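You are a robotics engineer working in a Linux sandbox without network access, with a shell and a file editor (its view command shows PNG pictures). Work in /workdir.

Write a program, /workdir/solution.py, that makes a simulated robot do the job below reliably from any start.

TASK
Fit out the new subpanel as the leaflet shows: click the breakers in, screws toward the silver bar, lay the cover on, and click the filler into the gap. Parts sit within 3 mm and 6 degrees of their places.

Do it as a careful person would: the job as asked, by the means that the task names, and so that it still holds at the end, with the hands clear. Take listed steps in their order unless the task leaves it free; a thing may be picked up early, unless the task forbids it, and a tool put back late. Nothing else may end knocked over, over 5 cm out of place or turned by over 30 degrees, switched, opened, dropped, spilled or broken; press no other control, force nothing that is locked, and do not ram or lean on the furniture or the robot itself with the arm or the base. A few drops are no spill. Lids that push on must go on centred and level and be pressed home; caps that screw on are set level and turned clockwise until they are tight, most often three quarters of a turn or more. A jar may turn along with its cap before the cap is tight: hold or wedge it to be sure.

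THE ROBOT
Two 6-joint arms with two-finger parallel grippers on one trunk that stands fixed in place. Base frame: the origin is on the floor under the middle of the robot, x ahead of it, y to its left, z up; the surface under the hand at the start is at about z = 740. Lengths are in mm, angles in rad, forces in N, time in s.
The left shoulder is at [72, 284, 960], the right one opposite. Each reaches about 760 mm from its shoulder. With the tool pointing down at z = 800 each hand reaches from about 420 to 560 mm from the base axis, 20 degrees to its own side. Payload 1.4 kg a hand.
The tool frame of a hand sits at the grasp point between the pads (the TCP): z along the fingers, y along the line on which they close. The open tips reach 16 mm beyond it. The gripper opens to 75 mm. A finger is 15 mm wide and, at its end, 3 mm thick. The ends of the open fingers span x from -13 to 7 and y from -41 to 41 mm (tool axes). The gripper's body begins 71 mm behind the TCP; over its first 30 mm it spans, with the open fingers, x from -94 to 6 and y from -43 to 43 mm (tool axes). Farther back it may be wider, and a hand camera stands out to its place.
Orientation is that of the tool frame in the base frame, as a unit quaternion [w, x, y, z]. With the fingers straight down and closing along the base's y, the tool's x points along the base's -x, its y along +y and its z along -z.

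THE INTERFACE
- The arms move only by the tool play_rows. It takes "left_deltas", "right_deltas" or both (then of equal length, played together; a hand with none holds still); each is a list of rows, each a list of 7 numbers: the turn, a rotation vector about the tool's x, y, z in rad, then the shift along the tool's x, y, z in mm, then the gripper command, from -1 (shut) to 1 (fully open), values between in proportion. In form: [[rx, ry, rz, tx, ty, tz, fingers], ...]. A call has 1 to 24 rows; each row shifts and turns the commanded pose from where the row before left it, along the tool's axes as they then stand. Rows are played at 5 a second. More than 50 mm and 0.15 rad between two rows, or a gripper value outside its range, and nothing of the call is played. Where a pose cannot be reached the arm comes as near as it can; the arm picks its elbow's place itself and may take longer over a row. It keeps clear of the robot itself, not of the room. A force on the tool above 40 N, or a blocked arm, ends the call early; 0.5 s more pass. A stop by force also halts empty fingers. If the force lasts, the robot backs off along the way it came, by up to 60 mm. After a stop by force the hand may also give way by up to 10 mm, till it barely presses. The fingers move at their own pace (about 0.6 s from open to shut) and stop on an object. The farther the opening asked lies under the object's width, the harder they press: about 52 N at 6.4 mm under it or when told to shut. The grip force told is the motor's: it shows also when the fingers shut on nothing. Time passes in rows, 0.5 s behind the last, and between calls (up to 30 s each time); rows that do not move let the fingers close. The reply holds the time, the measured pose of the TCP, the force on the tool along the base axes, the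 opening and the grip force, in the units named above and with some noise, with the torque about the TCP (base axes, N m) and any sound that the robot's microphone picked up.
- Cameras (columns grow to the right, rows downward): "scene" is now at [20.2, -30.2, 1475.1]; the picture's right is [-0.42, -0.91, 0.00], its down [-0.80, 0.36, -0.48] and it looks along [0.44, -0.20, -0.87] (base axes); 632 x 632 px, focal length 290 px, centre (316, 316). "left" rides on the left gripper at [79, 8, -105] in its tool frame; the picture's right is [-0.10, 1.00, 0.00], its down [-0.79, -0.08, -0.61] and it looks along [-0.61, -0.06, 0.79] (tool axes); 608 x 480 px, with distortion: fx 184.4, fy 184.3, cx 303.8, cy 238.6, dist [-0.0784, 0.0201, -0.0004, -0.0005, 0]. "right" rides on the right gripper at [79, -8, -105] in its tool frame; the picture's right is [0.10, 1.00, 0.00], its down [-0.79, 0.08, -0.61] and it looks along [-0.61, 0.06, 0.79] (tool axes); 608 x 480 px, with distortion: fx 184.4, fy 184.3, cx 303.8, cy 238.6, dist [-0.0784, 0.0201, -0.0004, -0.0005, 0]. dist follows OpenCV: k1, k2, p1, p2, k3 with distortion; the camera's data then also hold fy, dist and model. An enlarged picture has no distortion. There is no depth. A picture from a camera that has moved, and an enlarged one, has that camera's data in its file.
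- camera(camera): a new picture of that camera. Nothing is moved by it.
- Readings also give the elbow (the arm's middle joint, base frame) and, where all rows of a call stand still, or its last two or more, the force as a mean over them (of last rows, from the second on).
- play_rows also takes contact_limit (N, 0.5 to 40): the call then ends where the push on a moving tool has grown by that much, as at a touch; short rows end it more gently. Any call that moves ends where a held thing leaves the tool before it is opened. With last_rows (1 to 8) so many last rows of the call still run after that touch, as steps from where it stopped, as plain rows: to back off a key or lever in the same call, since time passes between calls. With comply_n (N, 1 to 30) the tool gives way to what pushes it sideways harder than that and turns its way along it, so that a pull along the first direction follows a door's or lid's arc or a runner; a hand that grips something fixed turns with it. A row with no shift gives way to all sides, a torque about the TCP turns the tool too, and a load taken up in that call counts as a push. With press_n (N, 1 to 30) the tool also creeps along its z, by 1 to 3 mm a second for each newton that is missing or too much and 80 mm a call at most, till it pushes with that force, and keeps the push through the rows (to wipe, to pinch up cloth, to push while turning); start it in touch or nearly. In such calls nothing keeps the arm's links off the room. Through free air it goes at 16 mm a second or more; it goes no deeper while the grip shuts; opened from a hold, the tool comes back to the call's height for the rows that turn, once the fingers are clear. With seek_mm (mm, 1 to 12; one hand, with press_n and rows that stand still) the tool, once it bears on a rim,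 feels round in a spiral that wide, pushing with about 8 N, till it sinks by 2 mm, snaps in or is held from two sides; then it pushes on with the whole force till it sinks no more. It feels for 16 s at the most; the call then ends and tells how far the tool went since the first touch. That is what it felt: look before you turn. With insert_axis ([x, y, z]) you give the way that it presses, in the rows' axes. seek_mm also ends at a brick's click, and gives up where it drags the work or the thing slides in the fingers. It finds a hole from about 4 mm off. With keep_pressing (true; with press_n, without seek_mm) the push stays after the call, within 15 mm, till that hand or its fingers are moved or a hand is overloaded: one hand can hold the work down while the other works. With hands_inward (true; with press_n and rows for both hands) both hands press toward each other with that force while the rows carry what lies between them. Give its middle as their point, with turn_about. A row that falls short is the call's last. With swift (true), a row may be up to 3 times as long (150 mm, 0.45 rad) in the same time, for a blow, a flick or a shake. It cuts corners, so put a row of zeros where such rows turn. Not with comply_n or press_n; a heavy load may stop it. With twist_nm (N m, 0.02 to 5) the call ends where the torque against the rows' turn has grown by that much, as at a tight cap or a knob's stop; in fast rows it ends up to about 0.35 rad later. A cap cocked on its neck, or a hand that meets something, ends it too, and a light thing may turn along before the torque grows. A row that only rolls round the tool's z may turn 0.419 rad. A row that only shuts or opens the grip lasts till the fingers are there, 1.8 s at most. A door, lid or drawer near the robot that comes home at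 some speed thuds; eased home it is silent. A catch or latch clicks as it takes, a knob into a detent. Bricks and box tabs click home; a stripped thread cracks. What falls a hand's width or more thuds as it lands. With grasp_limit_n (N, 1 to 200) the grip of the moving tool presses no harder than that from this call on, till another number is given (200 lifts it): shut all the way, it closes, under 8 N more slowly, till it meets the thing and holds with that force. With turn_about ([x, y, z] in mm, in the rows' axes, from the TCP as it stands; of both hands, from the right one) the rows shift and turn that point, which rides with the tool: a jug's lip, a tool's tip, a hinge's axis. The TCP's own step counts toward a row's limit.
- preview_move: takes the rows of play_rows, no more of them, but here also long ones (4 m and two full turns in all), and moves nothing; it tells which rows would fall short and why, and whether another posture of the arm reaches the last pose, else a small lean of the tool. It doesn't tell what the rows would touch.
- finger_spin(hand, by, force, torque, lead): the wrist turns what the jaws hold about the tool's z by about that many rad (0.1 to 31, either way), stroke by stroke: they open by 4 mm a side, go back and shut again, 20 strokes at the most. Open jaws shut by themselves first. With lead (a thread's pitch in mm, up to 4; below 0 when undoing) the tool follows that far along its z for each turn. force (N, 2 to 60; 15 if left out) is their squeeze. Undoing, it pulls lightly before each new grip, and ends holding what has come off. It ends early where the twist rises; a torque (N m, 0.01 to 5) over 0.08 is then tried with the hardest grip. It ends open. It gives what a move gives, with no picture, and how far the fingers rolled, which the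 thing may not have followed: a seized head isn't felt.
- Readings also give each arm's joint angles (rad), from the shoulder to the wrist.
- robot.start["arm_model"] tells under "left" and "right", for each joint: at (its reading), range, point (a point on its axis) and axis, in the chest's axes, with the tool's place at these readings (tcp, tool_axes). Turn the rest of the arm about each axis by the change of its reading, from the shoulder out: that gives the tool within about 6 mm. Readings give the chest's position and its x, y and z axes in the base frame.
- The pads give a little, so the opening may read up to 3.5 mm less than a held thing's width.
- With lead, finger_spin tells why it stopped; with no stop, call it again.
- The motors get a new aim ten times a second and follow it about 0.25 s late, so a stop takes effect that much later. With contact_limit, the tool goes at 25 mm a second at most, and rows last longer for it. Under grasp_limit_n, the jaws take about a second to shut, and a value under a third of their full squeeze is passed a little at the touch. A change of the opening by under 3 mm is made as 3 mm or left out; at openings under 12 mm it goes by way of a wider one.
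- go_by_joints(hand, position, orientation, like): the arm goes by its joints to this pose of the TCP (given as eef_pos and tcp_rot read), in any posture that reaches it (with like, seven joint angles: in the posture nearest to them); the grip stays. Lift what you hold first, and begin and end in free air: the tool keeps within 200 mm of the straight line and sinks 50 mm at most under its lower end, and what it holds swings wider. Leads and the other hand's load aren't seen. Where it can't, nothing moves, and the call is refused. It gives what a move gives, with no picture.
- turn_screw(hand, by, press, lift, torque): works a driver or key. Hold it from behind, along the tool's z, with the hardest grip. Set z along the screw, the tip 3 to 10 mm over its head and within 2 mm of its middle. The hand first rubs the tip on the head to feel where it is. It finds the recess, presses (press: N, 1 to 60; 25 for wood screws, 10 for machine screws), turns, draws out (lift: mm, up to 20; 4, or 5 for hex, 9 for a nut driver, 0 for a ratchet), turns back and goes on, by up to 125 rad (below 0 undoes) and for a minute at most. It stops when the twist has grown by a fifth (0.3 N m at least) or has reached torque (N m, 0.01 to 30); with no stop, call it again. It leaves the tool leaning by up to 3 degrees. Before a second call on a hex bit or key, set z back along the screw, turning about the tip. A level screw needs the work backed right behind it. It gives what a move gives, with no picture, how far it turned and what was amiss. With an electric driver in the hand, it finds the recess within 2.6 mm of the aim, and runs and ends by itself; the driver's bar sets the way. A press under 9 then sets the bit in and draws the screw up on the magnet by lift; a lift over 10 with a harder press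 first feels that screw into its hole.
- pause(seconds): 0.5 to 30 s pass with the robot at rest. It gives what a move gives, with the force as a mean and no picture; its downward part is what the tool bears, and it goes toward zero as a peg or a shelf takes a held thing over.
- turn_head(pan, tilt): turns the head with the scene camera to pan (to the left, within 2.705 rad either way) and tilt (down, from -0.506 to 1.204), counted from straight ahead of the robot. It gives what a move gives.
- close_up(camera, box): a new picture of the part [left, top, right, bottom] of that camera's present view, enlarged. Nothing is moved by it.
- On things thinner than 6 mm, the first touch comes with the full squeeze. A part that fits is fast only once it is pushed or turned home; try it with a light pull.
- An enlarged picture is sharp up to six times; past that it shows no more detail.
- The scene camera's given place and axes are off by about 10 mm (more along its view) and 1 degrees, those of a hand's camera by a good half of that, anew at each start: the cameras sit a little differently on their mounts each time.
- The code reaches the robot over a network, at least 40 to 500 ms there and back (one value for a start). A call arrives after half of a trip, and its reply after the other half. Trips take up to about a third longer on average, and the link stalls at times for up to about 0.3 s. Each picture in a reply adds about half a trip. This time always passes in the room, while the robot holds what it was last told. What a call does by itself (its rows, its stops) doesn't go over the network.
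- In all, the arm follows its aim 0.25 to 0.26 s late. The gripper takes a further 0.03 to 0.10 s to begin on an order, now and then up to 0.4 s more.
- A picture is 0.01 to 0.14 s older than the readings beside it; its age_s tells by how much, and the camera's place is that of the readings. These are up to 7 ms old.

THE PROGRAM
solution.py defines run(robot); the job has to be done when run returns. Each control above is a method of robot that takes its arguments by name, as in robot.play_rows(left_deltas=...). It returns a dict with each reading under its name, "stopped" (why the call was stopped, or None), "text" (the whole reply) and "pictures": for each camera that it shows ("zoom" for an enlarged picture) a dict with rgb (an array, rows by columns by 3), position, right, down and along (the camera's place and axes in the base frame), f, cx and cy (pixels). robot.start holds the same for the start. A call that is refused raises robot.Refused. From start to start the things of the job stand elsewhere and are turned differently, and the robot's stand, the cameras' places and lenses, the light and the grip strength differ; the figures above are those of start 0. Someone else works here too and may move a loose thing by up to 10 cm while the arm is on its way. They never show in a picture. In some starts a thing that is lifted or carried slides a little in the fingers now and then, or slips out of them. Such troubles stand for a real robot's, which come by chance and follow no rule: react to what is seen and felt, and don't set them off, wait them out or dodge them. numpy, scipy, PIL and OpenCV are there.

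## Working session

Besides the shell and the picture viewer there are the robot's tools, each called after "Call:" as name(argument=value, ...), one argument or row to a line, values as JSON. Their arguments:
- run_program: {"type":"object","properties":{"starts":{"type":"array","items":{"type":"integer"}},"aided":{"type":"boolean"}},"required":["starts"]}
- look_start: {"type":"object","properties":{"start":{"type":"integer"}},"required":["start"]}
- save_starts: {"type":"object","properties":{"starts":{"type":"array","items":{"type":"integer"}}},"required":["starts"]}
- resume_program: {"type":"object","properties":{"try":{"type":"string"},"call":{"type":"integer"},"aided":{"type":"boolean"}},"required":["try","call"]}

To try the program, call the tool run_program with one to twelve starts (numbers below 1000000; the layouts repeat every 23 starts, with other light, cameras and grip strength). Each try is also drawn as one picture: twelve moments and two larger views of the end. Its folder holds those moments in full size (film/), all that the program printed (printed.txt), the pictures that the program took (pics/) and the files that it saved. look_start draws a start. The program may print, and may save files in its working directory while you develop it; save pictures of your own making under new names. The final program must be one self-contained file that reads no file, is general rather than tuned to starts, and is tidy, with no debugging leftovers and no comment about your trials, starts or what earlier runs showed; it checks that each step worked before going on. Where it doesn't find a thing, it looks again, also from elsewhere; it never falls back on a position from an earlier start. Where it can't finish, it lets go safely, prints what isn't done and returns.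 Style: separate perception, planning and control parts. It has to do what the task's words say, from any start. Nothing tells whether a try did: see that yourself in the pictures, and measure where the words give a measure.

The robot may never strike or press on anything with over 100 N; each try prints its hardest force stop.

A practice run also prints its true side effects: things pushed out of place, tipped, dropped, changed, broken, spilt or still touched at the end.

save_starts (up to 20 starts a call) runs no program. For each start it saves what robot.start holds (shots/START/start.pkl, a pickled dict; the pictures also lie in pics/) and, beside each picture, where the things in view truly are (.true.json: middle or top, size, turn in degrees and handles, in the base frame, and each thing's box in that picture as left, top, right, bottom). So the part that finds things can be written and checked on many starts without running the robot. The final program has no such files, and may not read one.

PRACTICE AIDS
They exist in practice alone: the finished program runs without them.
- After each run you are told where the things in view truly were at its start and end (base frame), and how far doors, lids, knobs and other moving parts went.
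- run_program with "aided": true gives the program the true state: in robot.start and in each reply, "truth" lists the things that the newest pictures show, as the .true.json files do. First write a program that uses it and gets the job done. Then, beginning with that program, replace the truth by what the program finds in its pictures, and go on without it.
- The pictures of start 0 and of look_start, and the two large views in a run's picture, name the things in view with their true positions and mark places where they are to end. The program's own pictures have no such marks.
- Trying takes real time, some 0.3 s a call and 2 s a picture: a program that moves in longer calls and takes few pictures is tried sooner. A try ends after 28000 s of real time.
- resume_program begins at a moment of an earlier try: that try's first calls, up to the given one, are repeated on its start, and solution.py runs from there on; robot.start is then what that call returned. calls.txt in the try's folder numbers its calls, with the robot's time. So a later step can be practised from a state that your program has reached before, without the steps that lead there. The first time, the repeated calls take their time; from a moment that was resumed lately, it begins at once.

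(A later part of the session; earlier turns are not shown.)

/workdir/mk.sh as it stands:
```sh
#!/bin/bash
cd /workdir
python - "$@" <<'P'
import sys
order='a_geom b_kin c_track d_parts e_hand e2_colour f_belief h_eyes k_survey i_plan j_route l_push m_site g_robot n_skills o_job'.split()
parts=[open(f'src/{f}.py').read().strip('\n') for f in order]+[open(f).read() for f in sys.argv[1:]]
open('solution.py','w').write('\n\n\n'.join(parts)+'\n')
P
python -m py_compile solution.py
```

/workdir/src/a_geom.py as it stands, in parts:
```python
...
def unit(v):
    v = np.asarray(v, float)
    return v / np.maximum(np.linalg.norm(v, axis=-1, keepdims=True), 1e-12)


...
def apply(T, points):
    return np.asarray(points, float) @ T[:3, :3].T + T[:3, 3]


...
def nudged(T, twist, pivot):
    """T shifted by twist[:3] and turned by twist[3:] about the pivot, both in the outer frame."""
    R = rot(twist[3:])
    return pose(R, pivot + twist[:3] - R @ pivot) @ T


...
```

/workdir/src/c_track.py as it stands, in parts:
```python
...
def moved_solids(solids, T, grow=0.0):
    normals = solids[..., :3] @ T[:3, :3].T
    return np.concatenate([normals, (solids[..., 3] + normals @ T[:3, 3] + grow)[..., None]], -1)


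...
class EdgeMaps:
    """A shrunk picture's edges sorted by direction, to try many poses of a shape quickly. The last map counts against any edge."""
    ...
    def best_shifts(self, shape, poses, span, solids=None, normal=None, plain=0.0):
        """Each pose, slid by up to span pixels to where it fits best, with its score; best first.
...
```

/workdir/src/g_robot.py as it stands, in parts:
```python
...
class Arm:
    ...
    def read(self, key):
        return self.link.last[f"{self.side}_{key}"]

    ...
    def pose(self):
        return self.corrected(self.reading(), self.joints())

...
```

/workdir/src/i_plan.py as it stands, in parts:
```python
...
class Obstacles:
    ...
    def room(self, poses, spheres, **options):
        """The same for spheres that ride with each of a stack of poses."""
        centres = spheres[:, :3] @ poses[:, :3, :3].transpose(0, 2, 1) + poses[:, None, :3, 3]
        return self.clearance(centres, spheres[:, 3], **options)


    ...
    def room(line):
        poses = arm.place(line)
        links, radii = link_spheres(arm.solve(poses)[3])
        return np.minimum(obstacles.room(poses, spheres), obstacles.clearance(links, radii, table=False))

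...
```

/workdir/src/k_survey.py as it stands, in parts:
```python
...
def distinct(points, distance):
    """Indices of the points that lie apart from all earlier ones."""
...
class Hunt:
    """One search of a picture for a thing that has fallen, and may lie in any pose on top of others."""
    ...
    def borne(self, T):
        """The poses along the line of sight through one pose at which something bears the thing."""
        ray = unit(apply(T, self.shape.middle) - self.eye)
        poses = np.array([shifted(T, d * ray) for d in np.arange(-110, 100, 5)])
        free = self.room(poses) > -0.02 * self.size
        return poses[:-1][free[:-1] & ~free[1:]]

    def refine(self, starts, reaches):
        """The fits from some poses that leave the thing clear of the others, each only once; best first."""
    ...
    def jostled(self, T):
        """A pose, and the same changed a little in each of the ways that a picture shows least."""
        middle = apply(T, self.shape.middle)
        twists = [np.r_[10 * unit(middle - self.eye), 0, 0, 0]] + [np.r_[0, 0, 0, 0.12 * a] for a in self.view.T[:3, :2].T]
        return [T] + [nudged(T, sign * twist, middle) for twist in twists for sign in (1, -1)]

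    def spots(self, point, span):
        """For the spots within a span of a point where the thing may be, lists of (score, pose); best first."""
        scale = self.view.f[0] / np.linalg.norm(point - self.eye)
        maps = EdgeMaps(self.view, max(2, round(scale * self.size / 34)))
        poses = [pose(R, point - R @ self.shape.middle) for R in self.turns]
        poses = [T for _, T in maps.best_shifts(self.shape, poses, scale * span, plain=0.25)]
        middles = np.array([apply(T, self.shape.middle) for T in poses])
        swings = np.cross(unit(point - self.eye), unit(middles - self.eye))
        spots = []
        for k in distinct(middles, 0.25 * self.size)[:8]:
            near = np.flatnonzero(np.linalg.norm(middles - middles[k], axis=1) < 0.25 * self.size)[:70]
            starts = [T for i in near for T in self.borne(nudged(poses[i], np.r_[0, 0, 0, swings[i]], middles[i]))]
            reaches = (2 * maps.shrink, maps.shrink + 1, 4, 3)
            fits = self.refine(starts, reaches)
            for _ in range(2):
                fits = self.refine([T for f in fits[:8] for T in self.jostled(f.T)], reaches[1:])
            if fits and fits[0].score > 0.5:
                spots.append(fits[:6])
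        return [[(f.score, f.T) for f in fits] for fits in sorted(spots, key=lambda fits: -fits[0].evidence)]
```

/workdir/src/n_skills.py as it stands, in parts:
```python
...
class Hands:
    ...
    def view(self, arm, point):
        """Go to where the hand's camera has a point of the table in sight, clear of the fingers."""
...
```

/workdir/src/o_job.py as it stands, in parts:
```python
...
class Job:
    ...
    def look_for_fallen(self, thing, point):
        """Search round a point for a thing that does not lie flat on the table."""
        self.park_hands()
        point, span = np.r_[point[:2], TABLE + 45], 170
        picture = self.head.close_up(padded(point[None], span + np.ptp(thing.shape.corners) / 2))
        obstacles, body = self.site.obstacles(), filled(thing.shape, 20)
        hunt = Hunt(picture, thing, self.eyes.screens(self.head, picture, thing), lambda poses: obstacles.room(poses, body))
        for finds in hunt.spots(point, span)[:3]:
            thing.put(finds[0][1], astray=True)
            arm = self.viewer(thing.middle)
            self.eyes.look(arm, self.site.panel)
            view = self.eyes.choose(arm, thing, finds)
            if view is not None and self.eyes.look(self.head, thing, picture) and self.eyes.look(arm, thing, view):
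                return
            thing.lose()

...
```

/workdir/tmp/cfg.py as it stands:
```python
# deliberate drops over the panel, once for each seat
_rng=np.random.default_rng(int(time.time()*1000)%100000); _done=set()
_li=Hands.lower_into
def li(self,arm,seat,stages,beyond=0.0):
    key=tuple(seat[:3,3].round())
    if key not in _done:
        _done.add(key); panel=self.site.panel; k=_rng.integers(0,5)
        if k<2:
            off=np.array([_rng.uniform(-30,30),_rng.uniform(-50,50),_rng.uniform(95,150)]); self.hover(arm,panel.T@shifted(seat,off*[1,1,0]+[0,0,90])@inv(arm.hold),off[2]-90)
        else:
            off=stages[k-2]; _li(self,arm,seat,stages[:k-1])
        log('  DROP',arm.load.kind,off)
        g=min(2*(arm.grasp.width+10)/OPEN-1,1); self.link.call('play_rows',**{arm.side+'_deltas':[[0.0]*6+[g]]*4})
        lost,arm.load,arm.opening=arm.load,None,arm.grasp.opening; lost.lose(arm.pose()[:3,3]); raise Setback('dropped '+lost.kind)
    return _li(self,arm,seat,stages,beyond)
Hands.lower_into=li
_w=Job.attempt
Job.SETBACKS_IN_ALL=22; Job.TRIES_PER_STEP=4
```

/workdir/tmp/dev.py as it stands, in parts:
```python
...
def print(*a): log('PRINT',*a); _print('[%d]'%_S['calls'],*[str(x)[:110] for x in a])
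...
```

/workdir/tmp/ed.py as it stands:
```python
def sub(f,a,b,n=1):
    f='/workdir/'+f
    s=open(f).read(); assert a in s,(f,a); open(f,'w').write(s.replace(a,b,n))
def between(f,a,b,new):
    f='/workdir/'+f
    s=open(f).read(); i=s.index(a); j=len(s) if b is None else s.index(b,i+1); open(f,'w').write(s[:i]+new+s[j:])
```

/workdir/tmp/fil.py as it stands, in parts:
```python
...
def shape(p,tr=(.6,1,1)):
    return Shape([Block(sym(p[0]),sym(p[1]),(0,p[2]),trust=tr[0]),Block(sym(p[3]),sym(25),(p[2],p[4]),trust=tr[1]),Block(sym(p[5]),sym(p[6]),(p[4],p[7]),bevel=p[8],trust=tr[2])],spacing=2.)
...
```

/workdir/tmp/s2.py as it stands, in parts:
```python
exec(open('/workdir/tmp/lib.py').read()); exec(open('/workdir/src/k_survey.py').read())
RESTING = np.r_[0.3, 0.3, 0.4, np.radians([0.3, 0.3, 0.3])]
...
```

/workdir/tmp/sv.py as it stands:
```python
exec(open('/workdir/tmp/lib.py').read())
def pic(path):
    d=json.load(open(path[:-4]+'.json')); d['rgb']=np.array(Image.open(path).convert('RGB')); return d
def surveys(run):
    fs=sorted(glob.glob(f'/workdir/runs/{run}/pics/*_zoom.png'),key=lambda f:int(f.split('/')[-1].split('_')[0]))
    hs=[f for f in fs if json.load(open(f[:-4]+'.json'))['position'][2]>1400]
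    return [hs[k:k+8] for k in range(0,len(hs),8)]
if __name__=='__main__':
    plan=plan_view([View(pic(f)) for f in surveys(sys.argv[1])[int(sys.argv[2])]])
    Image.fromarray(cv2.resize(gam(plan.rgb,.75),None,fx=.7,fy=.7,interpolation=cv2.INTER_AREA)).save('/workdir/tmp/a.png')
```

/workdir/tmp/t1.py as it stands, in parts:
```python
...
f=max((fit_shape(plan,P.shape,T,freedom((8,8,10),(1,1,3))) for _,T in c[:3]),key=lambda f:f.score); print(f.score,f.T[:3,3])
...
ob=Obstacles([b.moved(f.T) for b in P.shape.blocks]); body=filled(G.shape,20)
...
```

```bash
cd /workdir && cat > tmp/e1.py <<'E'
exec(open('tmp/ed.py').read())
s=open('src/k_survey.py').read()
i=s.index('    def spots(self, point, span):')
s=s[:i]+'''    def scan(self, point, span, count):
        """For a number of likely spots within a span of a point, the best fits there; best spots first."""
        scale = self.view.f[0] / np.linalg.norm(point - self.eye)
        maps = EdgeMaps(self.view, max(2, round(scale * self.size / 34)))
        poses = [pose(R, point - R @ self.shape.middle) for R in self.turns]
        poses = [T for _, T in maps.best_shifts(self.shape, poses, scale * span, plain=0.25)]
        middles = np.array([apply(T, self.shape.middle) for T in poses])
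        swings = np.cross(unit(point - self.eye), unit(middles - self.eye))
        spots = []
        for k in distinct(middles, 0.25 * self.size)[:count]:
            near = np.flatnonzero(np.linalg.norm(middles - middles[k], axis=1) < 0.25 * self.size)[:70]
            starts = [T for i in near for T in self.borne(nudged(poses[i], np.r_[0, 0, 0, swings[i]], middles[i]))]
            reaches = (2 * maps.shrink, maps.shrink + 1, 4, 3)
            fits = self.refine(starts, reaches)
            for _ in range(2):
                fits = self.refine([T for f in fits[:8] for T in self.jostled(f.T)], reaches[1:])
            if fits and fits[0].score > 0.45:
                spots.append(fits[:6])
        return sorted(spots, key=lambda fits: -fits[0].evidence)

    def spots(self, point, span):
        """For the spots within a span of a point where the thing may be, lists of (score, pose); best first."""
        spots = []
        for fits in self.scan(point, span, 8)[:3]:
            closer = self.scan(apply(fits[0].T, self.shape.middle), 0.27 * self.size, 1)
            spots.append(self.refine([f.T for f in sum(closer, fits)], (4, 3))[:6])
        spots = [fits for fits in spots if fits and fits[0].score > 0.5]
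        return [[(f.score, f.T) for f in fits] for fits in sorted(spots, key=lambda fits: -fits[0].evidence)]
'''
open('src/k_survey.py','w').write(s)
sub('src/o_job.py','hunt.spots(point, span)[:3]:','hunt.spots(point, span):')
E
python tmp/e1.py && cat > tmp/t4.py <<'E'
exec(open('/workdir/tmp/t1.py').read().split("t0=time.time()")[0])
t0=time.time(); h=Hunt(v,G,moved_solids(P.shape.solids,f.T,1.),lambda poses:ob.room(poses,body)); F=h.spots(pt,170); print('%.0fs'%(time.time()-t0))
for fs in F: print(*['%.2f'%s for s,_ in fs],apply(fs[0][1],G.shape.middle),fs[0][1][2,:3])
E
python tmp/t4.py; cat tmp/dev.py
```

```text
0.74739894520937 [468.97 -43.06 725.21]
43s
0.88 0.76 0.67 0.68 0.67 0.65 [413.97  72.98 788.82] [ 0.34  0.32 -0.88]
0.64 0.67 0.63 0.65 0.63 0.64 [ 423.4  -118.07  816.38] [0.5  0.52 0.69]
0.53 0.52 0.52 0.54 0.52 0.55 [357.68  -5.6  868.33] [ 0.44 -0.63  0.64]
import pickle,time,os,sys,types,traceback,functools
np.set_printoptions(precision=1,suppress=True,linewidth=200)
CFG=dict(resume=None,stop=None)
_S=dict(n=0,calls=0,job=None,t0=time.time(),tag='')
_F=[]
def log(*a):
    if not _F: _F.append(open('log.txt','w'))
    _print('[%d %.0f]'%(_S['calls'],_S['job'].link.last['time'] if _S['job'] else 0),*a,file=_F[0],flush=True)
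import builtins
_print=builtins.print
def print(*a): log('PRINT',*a); _print('[%d]'%_S['calls'],*[str(x)[:110] for x in a])
_call=Link.call
def call(self,name,**k):
    r=_call(self,name,**k); _S['calls']+=1
    if name=='play_rows':
        side='left' if 'left_deltas' in k else 'right'
        heard=[l for l in r['text'].split('\n') if l.startswith('heard')]
        if (r['stopped'] and 'as much as' not in r['stopped']) or heard: log('   !',side,r['stopped'],heard,r[side+'_force'],r[side+'_finger_gap'])
    return r
Link.call=call
_bf=Eyes.best_fit
def best_fit(self,view,shape,T,spread,pivot,solids,slides=()):
    fit=_bf(self,view,shape,T,spread,pivot,solids,slides); _S['fit']=fit
    if view.width<1000:
        _S['n']+=1
        im=(255*(view.rgb/255.)**.7).astype(np.uint8).copy()
        for p in Edges(view,shape,fit.T,3,solids).pixels: cv2.circle(im,tuple(np.round(p*16).astype(int)),12,(0,255,0),-1,cv2.LINE_AA,4)
        cv2.putText(im,'#%d %s %.2f'%(_S['n'],_S['tag'],fit.score),(5,18),0,.6,(255,0,0),2)
        cv2.imwrite('n%03d.jpg'%_S['n'],im[:,:,::-1],[1,80])
        if 'cover' in _S['tag'] or 'filler' in _S['tag'] or (_S['tag']=='panel' and _S['job'].site.cover not in _S['job'].site.things):
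            pickle.dump(dict(jpg=cv2.imencode('.jpg',view.rgb,[1,95])[1],f=view.f,centre=view.centre,cam=view.T,tool=view.tool,T=fit.T,prior=T,spread=spread,pivot=pivot,solids=solids,tag=_S['tag'],score=fit.score),open('v%03d.pkl'%_S['n'],'wb'))
    _S['txt']='#%d sc %.2f least %.2f merit %.2f moved %s %.1fdeg'%(_S['n'],fit.score,fit.quality,fit.merit,twist_between(T,fit.T,pivot)[:3],gap(T,fit.T)[1])
    return fit
Eyes.best_fit=best_fit
_look=Eyes.look
def truth_of(thing,p):
    t=_S['job'].link.last.get('truth')
    if not t: return ''
    t=t['things'] if isinstance(t,dict) else t
    t=[x for x in t if 'centre' in x and (thing.kind.split()[0] in x['name'] if thing.kind!='panel' else x['name']=='new subpanel')]
    if not t: return ' T:unseen'
    x=min(t,key=lambda x:np.linalg.norm(np.array(x['centre'])-p)); d=np.array(x['centre'])-p
    return ' T:%s tilt%s'%(d[:2].round(),x['tilt']) if np.linalg.norm(d[:2])>14 else ''
def look(self,sensor,thing,view=None,least=0.4):
    _S['tag']=thing.kind; v=_look(self,sensor,thing,view,least); x=''
    if isinstance(thing,Breaker):
        x='sure %.1f %.2f'%(thing.sure_of_ends,thing.sure_of_nose)
        if v is not None and isinstance(sensor,Arm):
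            m=colour_misfits(v,thing.shape,thing.T,self.screens(sensor,v,thing)); x+=' col '+' '.join('%s%.1f'%(k[0],m[k]) for k in m)
    log('    look',getattr(sensor,'side','head'),thing.kind,_S['txt'],x,truth_of(thing,thing.middle) if isinstance(sensor,Arm) else '','' if v is not None else 'FAILED'); return v
Eyes.look=look
_lih=Eyes.look_in_hand
def lih(self,arm,view=None,doubt=1.0):
    _S['tag']='hand '+arm.load.kind; v=_lih(self,arm,view,doubt); D=inv(arm.grasp.T)@inv(arm.hold)
    log('    inhand',_S['txt'],'off nominal',D[:3,3],np.degrees(rotvec(D[:3,:3])),'' if v is not None else 'FAILED'); return v
Eyes.look_in_hand=lih
def desc(g):
    if abs(g.T[0,1])>.9 and g.width>20: return 'W%s/%d'%(g.T[1:3,2].round(1),g.area)
    d=g.T[:3,2]; return ('N%+.0f'%np.degrees(np.arctan2(-d[0]-d[1],-d[2])) if g.width<51 else 'H')+'/%d'%g.area
def wrap_(cls,name,before=None,after=None):
    f=getattr(cls,name)
    def g(self,*a,**k):
        if before: before(self,*a,**k)
        r=f(self,*a,**k)
        if after: after(self,r,*a,**k)
        return r
    setattr(cls,name,g)
wrap_(Hands,'pick',lambda s,a,p,g:log('  pick',a.side,p.kind,desc(g),p.middle))
wrap_(Hands,'let_down',lambda s,a,P:(_S.pop('seat',0),None)[1] or log('  set_down',a.side,apply(P,a.load.shape.middle),P[2,:3]))
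wrap_(Hands,'push',lambda s,t,a,dr,tools,e:log('  drag' if dr else '  push',a.side,t.kind,t.middle,'->',apply(e,t.shape.middle),'at',apply(inv(t.T),apply(tools[1],PAD))),lambda s,r,t,*a:log('  pushed to',t.middle,'%.0f'%heading(t.T[:3,0])))
wrap_(Hands,'install',lambda s,a,seat,*r:(_S.update(seat=seat),log('  install',a.side,a.load.kind,desc(a.grasp))))
def rel(a): 
    D=inv(_S['job'].site.panel.T@_S['seat'])@a.pose()@a.hold; return '%s %s'%(D[:3,3],np.degrees(rotvec(D[:3,:3])))
wrap_(Hands,'sight',None,lambda s,r,a,seat:log('    rel',rel(a)))
wrap_(Hands,'lower_into',None,lambda s,r,a,*x:log('    lowered',rel(a),'F',a.read('force')))
wrap_(Hands,'press_home',None,lambda s,r,a,*x:log('    pressed',s.link.clicks,rel(a) if a.load else '','F',a.read('force')))
wrap_(Hands,'press_again',lambda s,a,g,seat:log('  press_again',a.side,desc(g),seat[:3,3]))
wrap_(Arm,'feel_down',None,lambda s,r,*a:log('    feel left %.1f'%r,s.read('force')))
wrap_(Arm,'bear',None,lambda s,r,f:log('      bear %.1f'%f,s.read('force'),s.read('wrist_torque'),rel(s) if s.load is not None and 'seat' in _S else ''))
wrap_(Job,'look_near',lambda s,p:log('  look_near',p))
wrap_(Arm,'set_opening',None,lambda s,r,o:log('    opening %.0f ->'%o,s.read('finger_gap'),s.read('force')))
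wrap_(Job,'look_for_fallen',lambda s,t,p:log('  look_for_fallen',t.kind,p))
_spots=Hunt.spots
def spots(self,point,span):
    t0=time.time(); job=_S['job']; r=_spots(self,point,span); _S['n']+=1; kind=[t.kind for t in job.missing() if t.shape is self.shape][0]
    t=job.link.last.get('truth') or []; t=t['things'] if isinstance(t,dict) else t
    pickle.dump(dict(rgb=self.view.rgb,f=self.view.f,centre=self.view.centre,cam=self.view.T,kind=kind,solids=self.solids,point=point,span=span,truth=[x for x in t if 'centre' in x],
        blocks=[(b.low,b.high,x.T@b.frame) for x in job.site.placed() for b in x.shape.blocks],found=r),open('h%03d.pkl'%_S['n'],'wb'))
    im=(255*(self.view.rgb/255.)**.7).astype(np.uint8).copy()
    for fs,c in zip(r,((0,255,0),(255,0,255),(0,255,255))):
        for p in Edges(self.view,self.shape,fs[0][1],3,self.solids).pixels: cv2.circle(im,tuple(np.round(p*16).astype(int)),12,c,-1,cv2.LINE_AA,4)
    cv2.imwrite('n%03d.jpg'%_S['n'],im[:,:,::-1],[1,80])
    log('    hunt #%d %.0fs'%(_S['n'],time.time()-t0),*['%.2f %s up%s'%(fs[0][0],apply(fs[0][1],self.shape.middle).round(),fs[0][1][2,:3]) for fs in r[:3]]); return r
Hunt.spots=spots
wrap_(Eyes,'choose',lambda s,a,t,f:_S.update(tag='choose'),lambda s,r,a,t,f:log('    choose',r is not None,t.middle,t.T[2,:3],t.astray))
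_follow=Arm.follow
def follow(self,poses,step=40.,turn=7.,**k):
    r=_follow(self,poses,step,turn,**k)
    if len(poses) and step>=40:
        d,a=gap(self.pose(),poses[-1])
        if d>8 or a>3: log('    path end error %.1f mm %.1f deg'%(d,a),self.side,poses[0][:3,3],poses[-1][:3,3],self.pose()[:3,3],len(poses),self.joints().round(2).tolist(),[l for l in self.link.last['text'].split('\n') if not l.startswith(('left','right','chest','head','time'))])
    return r
Arm.follow=follow
_cm=calibrate_mount
def calibrate_mount(arm):
    r=_cm(arm); log('  mount',arm.side,r,(arm.mount-arm.mount_told)[:3,3],'%.1f'%gap(arm.mount,arm.mount_told)[1]); return r
def _module():
    m=types.ModuleType('sol'); m.__dict__.update(globals()); sys.modules['sol']=m
    for c in list(globals().values()):
        if isinstance(c,type) and c.__module__==__name__: c.__module__='sol'
def save(job,name):
    _module(); r=job.link.robot; job.link.robot=None; job.link.last.pop('pictures',None)
    pickle.dump((job,_S['calls']),open(name,'wb')); job.link.robot=r
class Stop(Exception): pass
_att=Job.attempt
def attempt(self,step,*a):
    name=step.__name__+''.join(str(x) for x in a if np.isscalar(x))
    log('STEP',name,'real %.0f'%(time.time()-_S['t0'])); save(self,'ck_%s.pkl'%name)
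    if name==CFG['stop']: raise Stop
    return _att(self,step,*a)
Job.attempt=attempt
wrap_(Job,'look_round',None,lambda s,r:log('  survey',[(t.kind[:3],t.middle[:2].round().astype(int).tolist()) for t in s.site.placed()]))
def run(robot):
    if CFG.get('main'): _S['job']=job=Job(robot); return CFG['main'](job)
    if CFG['resume']:
        _module(); job,_S['calls']=pickle.load(open('/workdir/runs/'+CFG['resume'],'rb')); job.link.robot=robot; job.link.last.update(robot.start); job.site.routers.clear()
    else: job=Job(robot)
    _S['job']=job
    try: job.run(); print('FINISHED real %.0f'%(time.time()-_S['t0']))
    except Stop: log('stopped')
    except Exception: log(traceback.format_exc()); _print(traceback.format_exc()[-500:]); save(job,'ck_fail.pkl')
```

```bash
cd /workdir && ./mk.sh tmp/dev.py tmp/cfg.py
```

```text
(no output)
```

Call:
run_program(
  starts=[3,5,8,9],
  aided=true,
)

```text
start 3: the program ran to its end; ended at 1850 s after 1046 calls; force stops 0; side effects: none; picture: runs/031_start3/film.png
truly, at the start (base frame, mm): new subpanel middle [591.0, -60.0, 774.0], turned -94.0 degrees; subpanel cover middle [789.0, 340.0, 750.0], turned 135.0 degrees; double breaker middle [403.0, 407.0, 765.0], turned -145.0 degrees; twenty amp breaker middle [534.0, 179.0, 752.0], turned -164.0 degrees; fifteen amp breaker middle [479.0, -284.0, 752.0], turned -146.0 degrees; ground fault breaker middle [316.0, 184.0, 752.0], turned 0.0 degrees; twenty amp breaker middle [470.0, 300.0, 752.0], turned -44.0 degrees; fifteen amp breaker middle [389.0, -416.0, 752.0], turned 133.0 degrees; fifteen amp breaker middle [535.0, -531.0, 752.0], turned 35.0 degrees; twenty amp breaker middle [611.0, -347.0, 752.0], turned 118.0 degrees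; filler plate middle [433.0, -569.0, 750.0], turned -52.0 degrees
truly, at the end (base frame, mm): new subpanel middle [484.0, -52.0, 774.0], turned -90.0 degrees; subpanel cover middle [789.0, 340.0, 750.0], turned 135.0 degrees; double breaker middle [500.0, 49.0, 794.0], turned -90.0 degrees; twenty amp breaker middle [534.0, 179.0, 752.0], turned -164.0 degrees; fifteen amp breaker middle [511.0, -274.0, 752.0], turned -177.0 degrees; ground fault breaker middle [499.0, -39.0, 795.0], turned -92.0 degrees; twenty amp breaker middle [470.0, 300.0, 752.0], turned -44.0 degrees; fifteen amp breaker middle [499.0, -14.0, 794.0], turned -91.0 degrees; fifteen amp breaker middle [535.0, -531.0, 752.0], turned 35.0 degrees; twenty amp breaker middle [272.0, -526.0, 778.0], turned 19.0 degrees; filler plate middle [433.0, -569.0, 750.0], turned -52.0 degrees
[116] Setback: dropped double
[220] Setback: the next part is not to be seen
[319] Setback: the next part is not to be seen
[449] Setback: dropped twenty
[545] Setback: the right arm was held up
[547] Setback: the right arm was held up
[549] Setback: the right arm was held up
[551] Setback: the right arm was held up
[631] Setback: dropped fifteen
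[730] Setback: the fifteen slipped out of the fingers
[899] Setback: dropped ground fault
[923] Setback: the ground fault is not where it was
[943] Setback: cannot get a good hold of the ground fault
[956] Setback: cannot get a good hold of the ground fault
[967] Setback: cannot get a good hold of the ground fault
[978] Setback: cannot get a good hold of the ground fault
[989] Setback: cannot get a good hold of the ground fault
[1000] Setback: cannot get a good hold of the ground fault
[1011] Setback: cannot get a good hold of the ground fault
[1023] Setback: cannot get a good hold of the ground fault
[1034] Setback: cannot get a good hold of the ground fault
[1046] Setback: cannot get a good hold of the ground fault
[1046] Not done, still to go in: cover, filler, twenty, fifteen, ground fault, twenty, fifteen, twenty
[1046] FINISHED real 1947

start 5: the program ran to its end; ended at 1876 s after 960 calls; force stops 0; side effects: none; picture: runs/031_start5/film.png
truly, at the start (base frame, mm): new subpanel middle [455.0, -227.0, 774.0], turned -10.0 degrees; subpanel cover middle [776.0, 146.0, 750.0], turned -95.0 degrees; double breaker middle [496.0, 255.0, 765.0], turned 34.0 degrees; twenty amp breaker middle [514.0, -3.0, 752.0], turned -106.0 degrees; fifteen amp breaker middle [540.0, -665.0, 752.0], turned -44.0 degrees; ground fault breaker middle [521.0, 178.0, 752.0], turned -147.0 degrees; twenty amp breaker middle [379.0, 60.0, 752.0], turned 11.0 degrees; fifteen amp breaker middle [493.0, -554.0, 752.0], turned 151.0 degrees; fifteen amp breaker middle [394.0, -695.0, 752.0], turned -113.0 degrees; twenty amp breaker middle [488.0, -446.0, 752.0], turned 110.0 degrees; filler plate middle [723.0, -606.0, 750.0], turned -125.0 degrees
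truly, at the end (base frame, mm): new subpanel middle [455.0, -227.0, 774.0], turned -10.0 degrees; subpanel cover middle [776.0, 146.0, 750.0], turned -95.0 degrees; double breaker middle [496.0, 255.0, 765.0], turned 34.0 degrees; twenty amp breaker middle [514.0, -3.0, 752.0], turned -106.0 degrees; fifteen amp breaker middle [540.0, -665.0, 752.0], turned -44.0 degrees; ground fault breaker middle [521.0, 178.0, 752.0], turned -147.0 degrees; twenty amp breaker middle [532.0, -226.0, 776.0], turned -98.0 degrees; fifteen amp breaker middle [539.0, -296.0, 807.0], turned -11.0 degrees; fifteen amp breaker middle [280.0, -671.0, 778.0], turned 0.0 degrees; twenty amp breaker middle [321.0, 51.0, 778.0], turned 54.0 degrees; filler plate middle [723.0, -606.0, 750.0], turned -125.0 degrees
[123] Setback: dropped twenty
[321] Setback: the panel is not where it was
[400] Setback: the twenty does not go into its seat
[478] Setback: the twenty does not go into its seat
[569] Setback: dropped fifteen
[720] Setback: no free way for the right hand
[732] Setback: the left hand gets no view of the table
[765] Setback: cannot get a good hold of the fifteen
[783] Setback: cannot get a good hold of the ground fault
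[803] Setback: cannot get a good hold of the ground fault
[821] Setback: cannot get a good hold of the ground fault
[845] Setback: cannot get a good hold of the ground fault
[857] Setback: cannot get a good hold of the ground fault
[869] Setback: cannot get a good hold of the ground fault
[880] Setback: cannot get a good hold of the ground fault
[891] Setback: cannot get a good hold of the ground fault
[902] Setback: cannot get a good hold of the ground fault
[913] Setback: cannot get a good hold of the ground fault
[924] Setback: cannot get a good hold of the ground fault
[935] Setback: cannot get a good hold of the ground fault
[948] Setback: cannot get a good hold of the ground fault
[960] Setback: cannot get a good hold of the ground fault
[960] Not done, still to go in: cover, filler, double, twenty, fifteen, ground fault, twenty, twenty, fifteen, fifte
[960] FINISHED real 1895

start 8: the program ran to its end; ended at 1172 s after 829 calls; force stops 0; side effects: none; picture: runs/031_start8/film.png
truly, at the start (base frame, mm): new subpanel middle [370.0, -201.0, 774.0], turned 5.0 degrees; subpanel cover middle [737.0, 116.0, 750.0], turned 117.0 degrees; double breaker middle [504.0, 211.0, 765.0], turned 52.0 degrees; twenty amp breaker middle [461.0, -16.0, 752.0], turned -45.0 degrees; fifteen amp breaker middle [482.0, -383.0, 752.0], turned 178.0 degrees; ground fault breaker middle [470.0, 60.0, 752.0], turned -21.0 degrees; twenty amp breaker middle [602.0, -258.0, 752.0], turned -110.0 degrees; fifteen amp breaker middle [449.0, -513.0, 752.0], turned -41.0 degrees; fifteen amp breaker middle [297.0, -602.0, 752.0], turned 172.0 degrees; twenty amp breaker middle [367.0, -375.0, 752.0], turned 125.0 degrees; filler plate middle [553.0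, -729.0, 750.0], turned -21.0 degrees
truly, at the end (base frame, mm): new subpanel middle [370.0, -201.0, 774.0], turned 5.0 degrees; subpanel cover middle [737.0, 116.0, 750.0], turned 117.0 degrees; double breaker middle [504.0, 211.0, 765.0], turned 52.0 degrees; twenty amp breaker middle [372.0, -214.0, 801.0], turned 5.0 degrees; fifteen amp breaker middle [482.0, -383.0, 752.0], turned 178.0 degrees; ground fault breaker middle [470.0, 61.0, 752.0], turned -21.0 degrees; twenty amp breaker middle [602.0, -258.0, 752.0], turned -110.0 degrees; fifteen amp breaker middle [432.0, -181.0, 794.0], turned 5.0 degrees; fifteen amp breaker middle [458.0, -178.0, 795.0], turned 5.0 degrees; twenty amp breaker middle [482.0, -176.0, 794.0], turned 5.0 degrees; filler plate middle [553.0, -729.0, 750.0], turned -21.0 degrees
[109] Setback: dropped twenty
[232] Setback: dropped fifteen
[262] Setback: the fifteen slipped out of the fingers
[379] Setback: the fifteen does not go into its seat
[423] Setback: the fifteen does not go into its seat
[442] Setback: dropped fifteen
[597] Setback: the twenty slipped out of the fingers
[654] Setback: dropped twenty
[671] Setback: cannot get a good hold of the fifteen
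[689] Setback: cannot get a good hold of the fifteen
[707] Setback: cannot get a good hold of the fifteen
[719] Setback: cannot get a good hold of the fifteen
[730] Setback: cannot get a good hold of the fifteen
[741] Setback: cannot get a good hold of the fifteen
[752] Setback: cannot get a good hold of the fifteen
[763] Setback: cannot get a good hold of the fifteen
[774] Setback: cannot get a good hold of the fifteen
[785] Setback: cannot get a good hold of the fifteen
[796] Setback: cannot get a good hold of the fifteen
[807] Setback: cannot get a good hold of the fifteen
[818] Setback: cannot get a good hold of the fifteen
[829] Setback: cannot get a good hold of the fifteen
[829] Not done, still to go in: cover, filler, double, ground fault, twenty, twenty, fifteen, fifteen
[829] FINISHED real 1191

start 9: the program ran to its end; ended at 5028 s after 1786 calls; force stops 1, the hardest at 44 N; side effects: none; picture: runs/031_start9/film.png
truly, at the start (base frame, mm): new subpanel middle [595.0, -61.0, 774.0], turned -84.0 degrees; subpanel cover middle [778.0, 352.0, 750.0], turned -7.0 degrees; double breaker middle [430.0, 240.0, 765.0], turned -128.0 degrees; twenty amp breaker middle [346.0, 418.0, 752.0], turned -142.0 degrees; fifteen amp breaker middle [408.0, 20.0, 752.0], turned -87.0 degrees; ground fault breaker middle [672.0, 162.0, 752.0], turned -51.0 degrees; twenty amp breaker middle [488.0, 391.0, 752.0], turned -15.0 degrees; fifteen amp breaker middle [538.0, -533.0, 752.0], turned -131.0 degrees; fifteen amp breaker middle [476.0, -290.0, 752.0], turned -148.0 degrees; twenty amp breaker middle [644.0, -318.0, 752.0], turned 11.0 degrees; filler plate middle [346.0, -350.0, 750.0], turned 127.0 degrees
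truly, at the end (base frame, mm): new subpanel middle [455.0, -82.0, 774.0], turned -87.0 degrees; subpanel cover middle [778.0, 352.0, 750.0], turned -7.0 degrees; double breaker middle [465.0, 20.0, 794.0], turned -87.0 degrees; twenty amp breaker middle [467.0, -18.0, 795.0], turned -87.0 degrees; fifteen amp breaker middle [468.0, -43.0, 794.0], turned -87.0 degrees; ground fault breaker middle [672.0, 162.0, 752.0], turned -51.0 degrees; twenty amp breaker middle [261.0, -293.0, 778.0], turned 100.0 degrees; fifteen amp breaker middle [538.0, -533.0, 752.0], turned -131.0 degrees; fifteen amp breaker middle [395.0, -468.0, 778.0], turned 60.0 degrees; twenty amp breaker middle [644.0, -318.0, 752.0], turned 11.0 degrees; filler plate middle [346.0, -350.0, 750.0], turned 127.0 degrees
[167] Setback: dropped double
[201] Setback: the double is not where it was
[293] Setback: the next part is not to be seen
[378] Setback: the next part is not to be seen
[517] Setback: dropped twenty
[712] Setback: the twenty does not go into its seat
[811] Setback: the twenty does not go into its seat
[862] Setback: the double is not where it was
[960] Setback: dropped fifteen
[1055] Setback: the twenty is not where it was
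[1161] Setback: the twenty is not where it was
[1196] Setback: the double is not where it was
[1282] Setback: the twenty is not where it was
[1401] Setback: the twenty is not where it was
[1499] Setback: the twenty is not where it was
[1530] Setback: the double is not where it was
[1626] Setback: the left arm was held up
[1677] Setback: the double is not where it was
[1711] Setback: the double is not where it was
[1737] Setback: cannot get a good hold of the double
[1763] Setback: the fingers missed their hold
[1784] Setback: the double is not where it was
[1786] Not done, still to go in: cover, filler, double, fifteen, fifteen, ground fault, twenty, twenty, fifteen, twen
[1786] FINISHED real 5444
```

```bash
cd /workdir && for s in 3 5; do echo == $s; grep -E "DROP|hunt|choose|PRINT|look_for_fallen|STEP|  pick|set_down|install|  push|  drag|look_near" runs/031_start$s/log.txt | cut -c1-210 | head -90; done
```

```text
== 3
[0 0] STEP prepare real 0
[29 58] STEP make_panel_handy real 65
[29 58]   push right panel [592.7 -54.2 774.5] -> [479.3 -46.3 774.5] at [ -6.  -86.2  58.8]
[56 91]   pushed to [478.7 -43.8 774.5] -94
[56 91] STEP fit_breaker1.5 real 89
[56 91]   pick left double N+45/204 [406.6 415.8 765.2]
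[75 118]   set_down left [315.  418.  777.5] [0. 0. 1.]
[92 140]   pick left double N-24/179 [314.9 416.2 777.5]
[110 165]   install left double N-24/179
[115 175]   DROP double (0, 85)
[116 177] PRINT Setback: dropped double
[130 189]   look_for_fallen double [499.4  51.9 904.4]
[132 189]     hunt #18 84s 0.57 [472.  57. 814.] up[-0.1 -0.3  0.9] 0.59 [487.  56. 813.] up[ 0.  -0.6  0.8] 0.63 [441.  56. 820.] up[0.1 1.  0.1]
[137 241]     choose False [441.2  56.5 819.7] [0.1 1.  0.1] True
[140 244]     choose False [487.5  56.2 812.6] [ 0.  -0.6  0.8] True
[143 247]     choose False [422.3  65.3 827.2] [ 0.9 -0.1 -0.5] True
[143 247]   look_for_fallen double [478.5 -43.1 774.5]
[148 256]     hunt #40 70s 0.56 [475.  57. 811.] up[-0.  -0.3  0.9] 0.73 [456.  -9. 815.] up[ 0.4 -0.1 -0.9] 0.65 [ 465. -109.  800.] up[ 0.5 -0.3 -0.8]
[153 293]     choose True [471.2  59.8 809.8] [0.2 0.9 0.4] True
[162 310]     choose True [467.7  -9.8 815.7] [ 0.6 -0.1 -0.8] True
[165 314]     choose True [452.  -68.4 815.2] [ 0.4  0.4 -0.8] True
[165 314]   look_near [499.4  51.9 904.4]
[171 328]   look_near (650, -150)
[177 344]   look_near (650, 150)
[183 360]   look_near (650, -450)
[190 375]   look_near (650, 450)
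[195 389]   look_near (370, -150)
[201 405]   look_near (370, 150)
[209 426]   look_near (370, -450)
[215 436]   look_near (370, 450)
[220 446] PRINT Setback: the next part is not to be seen
[232 453]   look_for_fallen double [499.4  51.9 904.4]
[234 453]     hunt #71 48s 0.69 [453. -22. 818.] up[ 0.4  0.4 -0.8] 0.58 [470.  57. 818.] up[-0.1 -0.3  0.9] 0.62 [534.  63. 796.] up[-0.2  0.5 -0.9]
[239 502]     choose True [468.7 -12.  804.8] [ 0.5 -0.4 -0.7] True
[246 516]     choose True [473.8  59.9 806.5] [0.1 0.9 0.4] True
[250 520]     choose False [534.   63.2 796.5] [-0.2  0.5 -0.9] True
[250 520]   look_for_fallen double [479.1 -43.  774.5]
[257 530]     hunt #97 63s 0.73 [457.  -9. 813.] up[ 0.4 -0.1 -0.9] 0.72 [459.  -9. 810.] up[ 0.4 -0.1 -0.9] 0.56 [510.  66. 802.] up[ 0.2 -0.8 -0.5]
[261 566]     choose True [457.4  -8.8 812.7] [ 0.4 -0.1 -0.9] True
[264 569]     choose True [456.4 -11.3 814. ] [ 0.4 -0.  -0.9] True
[271 582]     choose False [530.4  54.8 804.7] [-0.1  0.6 -0.8] True
[271 582]   look_near [499.4  51.9 904.4]
[274 586]   look_near (650, -150)
[281 603]   look_near (650, 150)
[287 620]   look_near (650, -450)
[294 636]   look_near (650, 450)
[299 649]   look_near (370, -150)
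[305 666]   look_near (370, 150)
[311 682]   look_near (370, -450)
[315 695]   look_near (370, 450)
[319 704] PRINT Setback: the next part is not to be seen
[330 712]   look_for_fallen double [499.4  51.9 904.4]
[332 712]     hunt #123 62s 0.56 [476.  57. 809.] up[-0.  -0.3  0.9] 0.69 [450. -22. 824.] up[ 0.4  0.3 -0.8] 0.59 [450.  56. 824.] up[ 0.1 -0.4  0.9]
[337 762]     choose False [480.5  56.5 808.3] [-0.   0.5  0.9] True
[345 777]     choose True [449.7 -21.8 823.9] [ 0.4  0.3 -0.8] True
[353 792]     choose False [413.9  51.2 834.6] [0.8 0.4 0.5] True
[353 792]   look_for_fallen double [479.2 -43.  774.5]
[358 800]     hunt #147 74s 0.76 [472.  -9. 802.] up[ 0.6 -0.1 -0.8] 0.56 [473.  57. 813.] up[-0.  -0.3  0.9] 0.56 [511.  66. 802.] up[ 0.2 -0.8 -0.5]
[363 838]     choose True [457.4  -8.8 813. ] [ 0.4 -0.1 -0.9] True
[371 853]     choose True [483.   57.3 804.9] [-0.   0.1  1. ] True
[371 853] STEP secure real 948
[397 892] STEP fit_breaker3 real 974
[397 892]   pick right twenty H/145 [ 615.1 -342.   752.6]
[413 915]   set_down right [ 270.  -527.   752.6] [1. 0. 0.]
[426 931]   pick right twenty N+58/129 [ 269.7 -527.3  752.6]
[442 955]   install right twenty N+58/129
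[448 965]   DROP twenty (np.float64(4.0), 85)
[449 967] PRINT Setback: dropped twenty
[462 981]   look_for_fallen twenty [495.6  10.7 908.9]
[464 981]     hunt #178 61s 0.73 [429.  18. 793.] up[ 0.   0.5 -0.9] 0.75 [422. -34. 784.] up[ 0.6 -0.  -0.8] 0.60 [414.  70. 832.] up[0.8 0.4 0.4]
[470 1033]     choose True [422.1  18.6 785.1] [ 0.   0.7 -0.8] True
[470 1033]   pick right twenty W[-1.  0.]/198 [421.4  18.5 786.2]
[491 1067]   set_down right [ 585. -392.  768.] [-0.9  0.4  0. ]
[518 1096]   look_near [ 587.8 -391.6  762.1]
[522 1104]   pick right twenty N-58/156 [ 589.2 -393.7  752.6]
[537 1125]   set_down right [ 270.  -302.   777.5] [0. 0. 1.]
[545 1143] PRINT Setback: the right arm was held up
[547 1145] PRINT Setback: the right arm was held up
[549 1148] PRINT Setback: the right arm was held up
[549 1148] STEP fit_breaker4 real 1248
[551 1150] PRINT Setback: the right arm was held up
[564 1162]   set_down right [ 270.  -527.   777.5] [0. 0. 1.]
[578 1184]   pick right fifteen N+45/171 [ 396.9 -418.8  752.6]
[595 1207]   set_down right [ 360.  -392.   777.5] [0. 0. 1.]
[609 1226]   pick right fifteen N+52/117 [ 358.9 -393.7  777.5]
[625 1247]   install right fifteen N+52/117
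[630 1259]   DROP fifteen (0, 85)
[631 1261] PRINT Setback: dropped fifteen
[644 1274]   look_for_fallen fifteen [503.8  -9.9 912.1]
[646 1274]     hunt #209 45s 0.72 [501. -54. 778.] up[ 1.  -0.2 -0. ] 0.57 [451.  63. 803.] up[ 0.1  0.  -1. ] 0.59 [380.  34. 851.] up[0.5 0.8 0.5]
== 5
[0 0] STEP prepare real 0
[28 64] STEP make_panel_handy real 66
[28 64] STEP fit_breaker10 real 68
[28 64]   pick left twenty H/231 [376.   65.  752.6]
[43 97]   set_down left [315.   48.2 752.6] [1. 0. 0.]
[56 116]   pick left twenty N+45/171 [317.   46.6 752.6]
[70 137]   set_down left [315.   48.2 777.5] [0. 0. 1.]
[86 161]   pick right twenty N-58/130 [315.4  46.8 777.5]
[103 189]   install right twenty N-58/130
[122 214]   DROP twenty (0.0, 16)
[123 217] PRINT Setback: dropped twenty
[135 228]   look_for_fallen twenty [ 566.2 -228.4  841.2]
[137 228]     hunt #24 64s 0.76 [ 761. -285.  849.] up[ 0.8  0.2 -0.6] 0.61 [ 728. -409.  814.] up[ 0.4 -0.2  0.9] 0.60 [ 727. -408.  815.] up[ 0.4 -0.2  0.9]
[142 285]     choose True [ 761.5 -285.2  848.8] [ 0.8  0.2 -0.6] True
[145 289]     choose True [ 727.7 -408.8  814.4] [ 0.4 -0.2  0.9] True
[148 293]     choose True [ 727.1 -408.3  815. ] [ 0.4 -0.2  0.9] True
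[148 293]   look_for_fallen twenty [ 451.3 -225.1  774.5]
[152 303]     hunt #52 52s 0.54 [ 566. -170.  810.] up[ 0.3 -0.7 -0.7] 0.59 [ 414. -254.  807.] up[ 0.3 -0.5 -0.8] 0.52 [ 420. -256.  806.] up[ 0.4 -0.1 -0.9]
[157 341]     choose False [ 565.5 -170.3  809.9] [ 0.3 -0.7 -0.7] True
[160 345]     choose False [ 413.7 -254.   807.3] [ 0.3 -0.5 -0.8] True
[163 348]     choose False [ 448.8 -261.2  804. ] [ 0.4 -0.3 -0.9] True
[163 348]   look_near [ 566.2 -228.4  841.2]
[165 352]   look_near (650, -150)
[167 355]   look_near (650, 150)
[173 374]   look_near (650, -450)
[178 390]   look_near (650, 450)
[183 404]   look_near (370, -150)
[188 422]   look_near (370, 150)
[193 437]   look_near (370, -450)
[198 451]   look_near (370, 450)
[202 462]   pick right twenty H/145 [ 484.1 -445.1  752.6]
[216 487]   set_down right [360.   93.2 752.6] [1. 0. 0.]
[229 509]   pick left twenty N+45/171 [360.5  93.4 752.6]
[247 543]   set_down left [315.   48.2 777.5] [0. 0. 1.]
[264 567]   pick right twenty N-58/130 [313.9  48.1 777.5]
[284 597]   install right twenty N-58/130
[321 646] PRINT Setback: the panel is not where it was
[334 655]   install right twenty N-58/130
[400 747] PRINT Setback: the twenty does not go into its seat
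[412 756]   install right twenty N-58/130
[478 848] PRINT Setback: the twenty does not go into its seat
[478 848] STEP fit_breaker9 real 722
[494 880]   set_down right [315.   48.2 778.1] [-0. -0.  1.]
[512 928]   look_near [317.8  51.5 777.7]
[519 946]   pick right fifteen N+45/171 [ 489.  -554.2  752.6]
[538 978]   set_down right [ 270.  -536.8  777.5] [0. 0. 1.]
[553 1003]   pick right fifteen N-12/118 [ 266.8 -536.   777.5]
[564 1019]   install right fifteen N-12/118
[568 1025]   DROP fifteen (0, 85)
[569 1029] PRINT Setback: dropped fifteen
[581 1037]   look_for_fallen fifteen [ 542.9 -226.9  909.3]
[583 1037]     hunt #132 50s 0.56 [ 740. -180.  838.] up[ 0.9 -0.3 -0.1] 0.56 [ 753. -123.  807.] up[ 0.6 -0.7 -0.2] 0.56 [ 753. -123.  807.] up[ 0.6 -0.7 -0.2]
[587 1090]     choose True [ 759.6 -190.   831.2] [ 0.7 -0.1 -0.7] True
[590 1094]     choose False [ 748.5 -122.8  811.4] [ 0.6 -0.7 -0.2] True
[593 1098]     choose False [ 748.5 -122.8  811.4] [ 0.6 -0.7 -0.2] True
[593 1098]   look_for_fallen fifteen [ 452.1 -226.5  774.5]
[598 1108]     hunt #156 66s 0.66 [ 345. -121.  841.] up[ 0.2  0.4 -0.9] 0.52 [ 406. -254.  808.] up[ 0.4 -0.  -0.9] 0.50 [ 560. -178.  814.] up[ 0.5 -0.6 -0.6]
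[602 1145]     choose False [ 346.2 -128.5  834. ] [ 0.3 -0.4 -0.9] True
[605 1149]     choose False [ 410.5 -249.6  805.6] [ 0.2  0.1 -1. ] True
[608 1153]     choose False [ 570.4 -184.   802.2] [ 0.8 -0.  -0.6] True
[608 1153]   look_near [ 542.9 -226.9  909.3]
[610 1157]   look_near (650, -150)
[613 1162]   look_near (650, 150)
[618 1177]   look_near (650, -450)
[624 1193]   look_near (650, 450)
[629 1208]   look_near (370, -150)
[634 1226]   look_near (370, 150)
[640 1243]   look_near (370, -450)
[645 1257]   look_near (370, 450)
[649 1267]   pick right fifteen H/145 [ 390.1 -696.   752.6]
[662 1292]   set_down right [ 270.  -671.8  752.6] [1. 0. 0.]
[672 1306]   pick right fifteen N+45/171 [ 270.6 -673.4  752.6]
[685 1326]   set_down right [ 270.  -536.8  777.5] [0. 0. 1.]
[701 1349]   pick right fifteen N-52/118 [ 272.1 -535.2  777.5]
[715 1369]   install right fifteen N-52/118
[720 1385] PRINT Setback: no free way for the right hand
[732 1393] PRINT Setback: the left hand gets no view of the table
[743 1413]   look_for_fallen ground fault [520.  181.3 752.6]
[745 1413]     hunt #191 42s 0.63 [503. 173. 778.] up[ 1.  -0.   0.1] 0.60 [436. 233. 804.] up[0.5 0.8 0.4] 0.65 [444. 218. 802.] up[ 0.6  0.3 -0.7]
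[750 1466]     choose True [502.7 172.8 777.8] [ 1.  -0.   0.1] True
[750 1466]   set_down right [ 270.  -671.8  777.5] [0. 0. 1.]
[765 1497] PRINT Setback: cannot get a good hold of the fifteen
[765 1497] STEP fit_breaker8 real 1404
[777 1505]   look_for_fallen ground fault [517.8 180.5 752.6]
[779 1505]     hunt #203 44s 0.60 [498. 171. 782.] up[1.  0.  0.1] 0.59 [434. 237. 806.] up[0.6 0.7 0.4] 0.55 [480. 249. 797.] up[ 1.  -0.1 -0.1]
[783 1556]     choose True [504.2 173.4 778.8] [ 1.   0.1 -0.1] True
[783 1556] PRINT Setback: cannot get a good hold of the ground fault
[796 1567]   look_for_fallen fifteen [515.1 179.5 756.4]
[798 1567]     hunt #211 46s 0.61 [498. 171. 782.] up[ 1.  -0.   0.1] 0.57 [433. 236. 806.] up[0.6 0.7 0.5] 0.55 [682. 163. 800.] up[0.7 0.5 0.4]
[803 1621]     choose True [498.2 171.1 781.6] [ 1.  -0.   0.1] True
```

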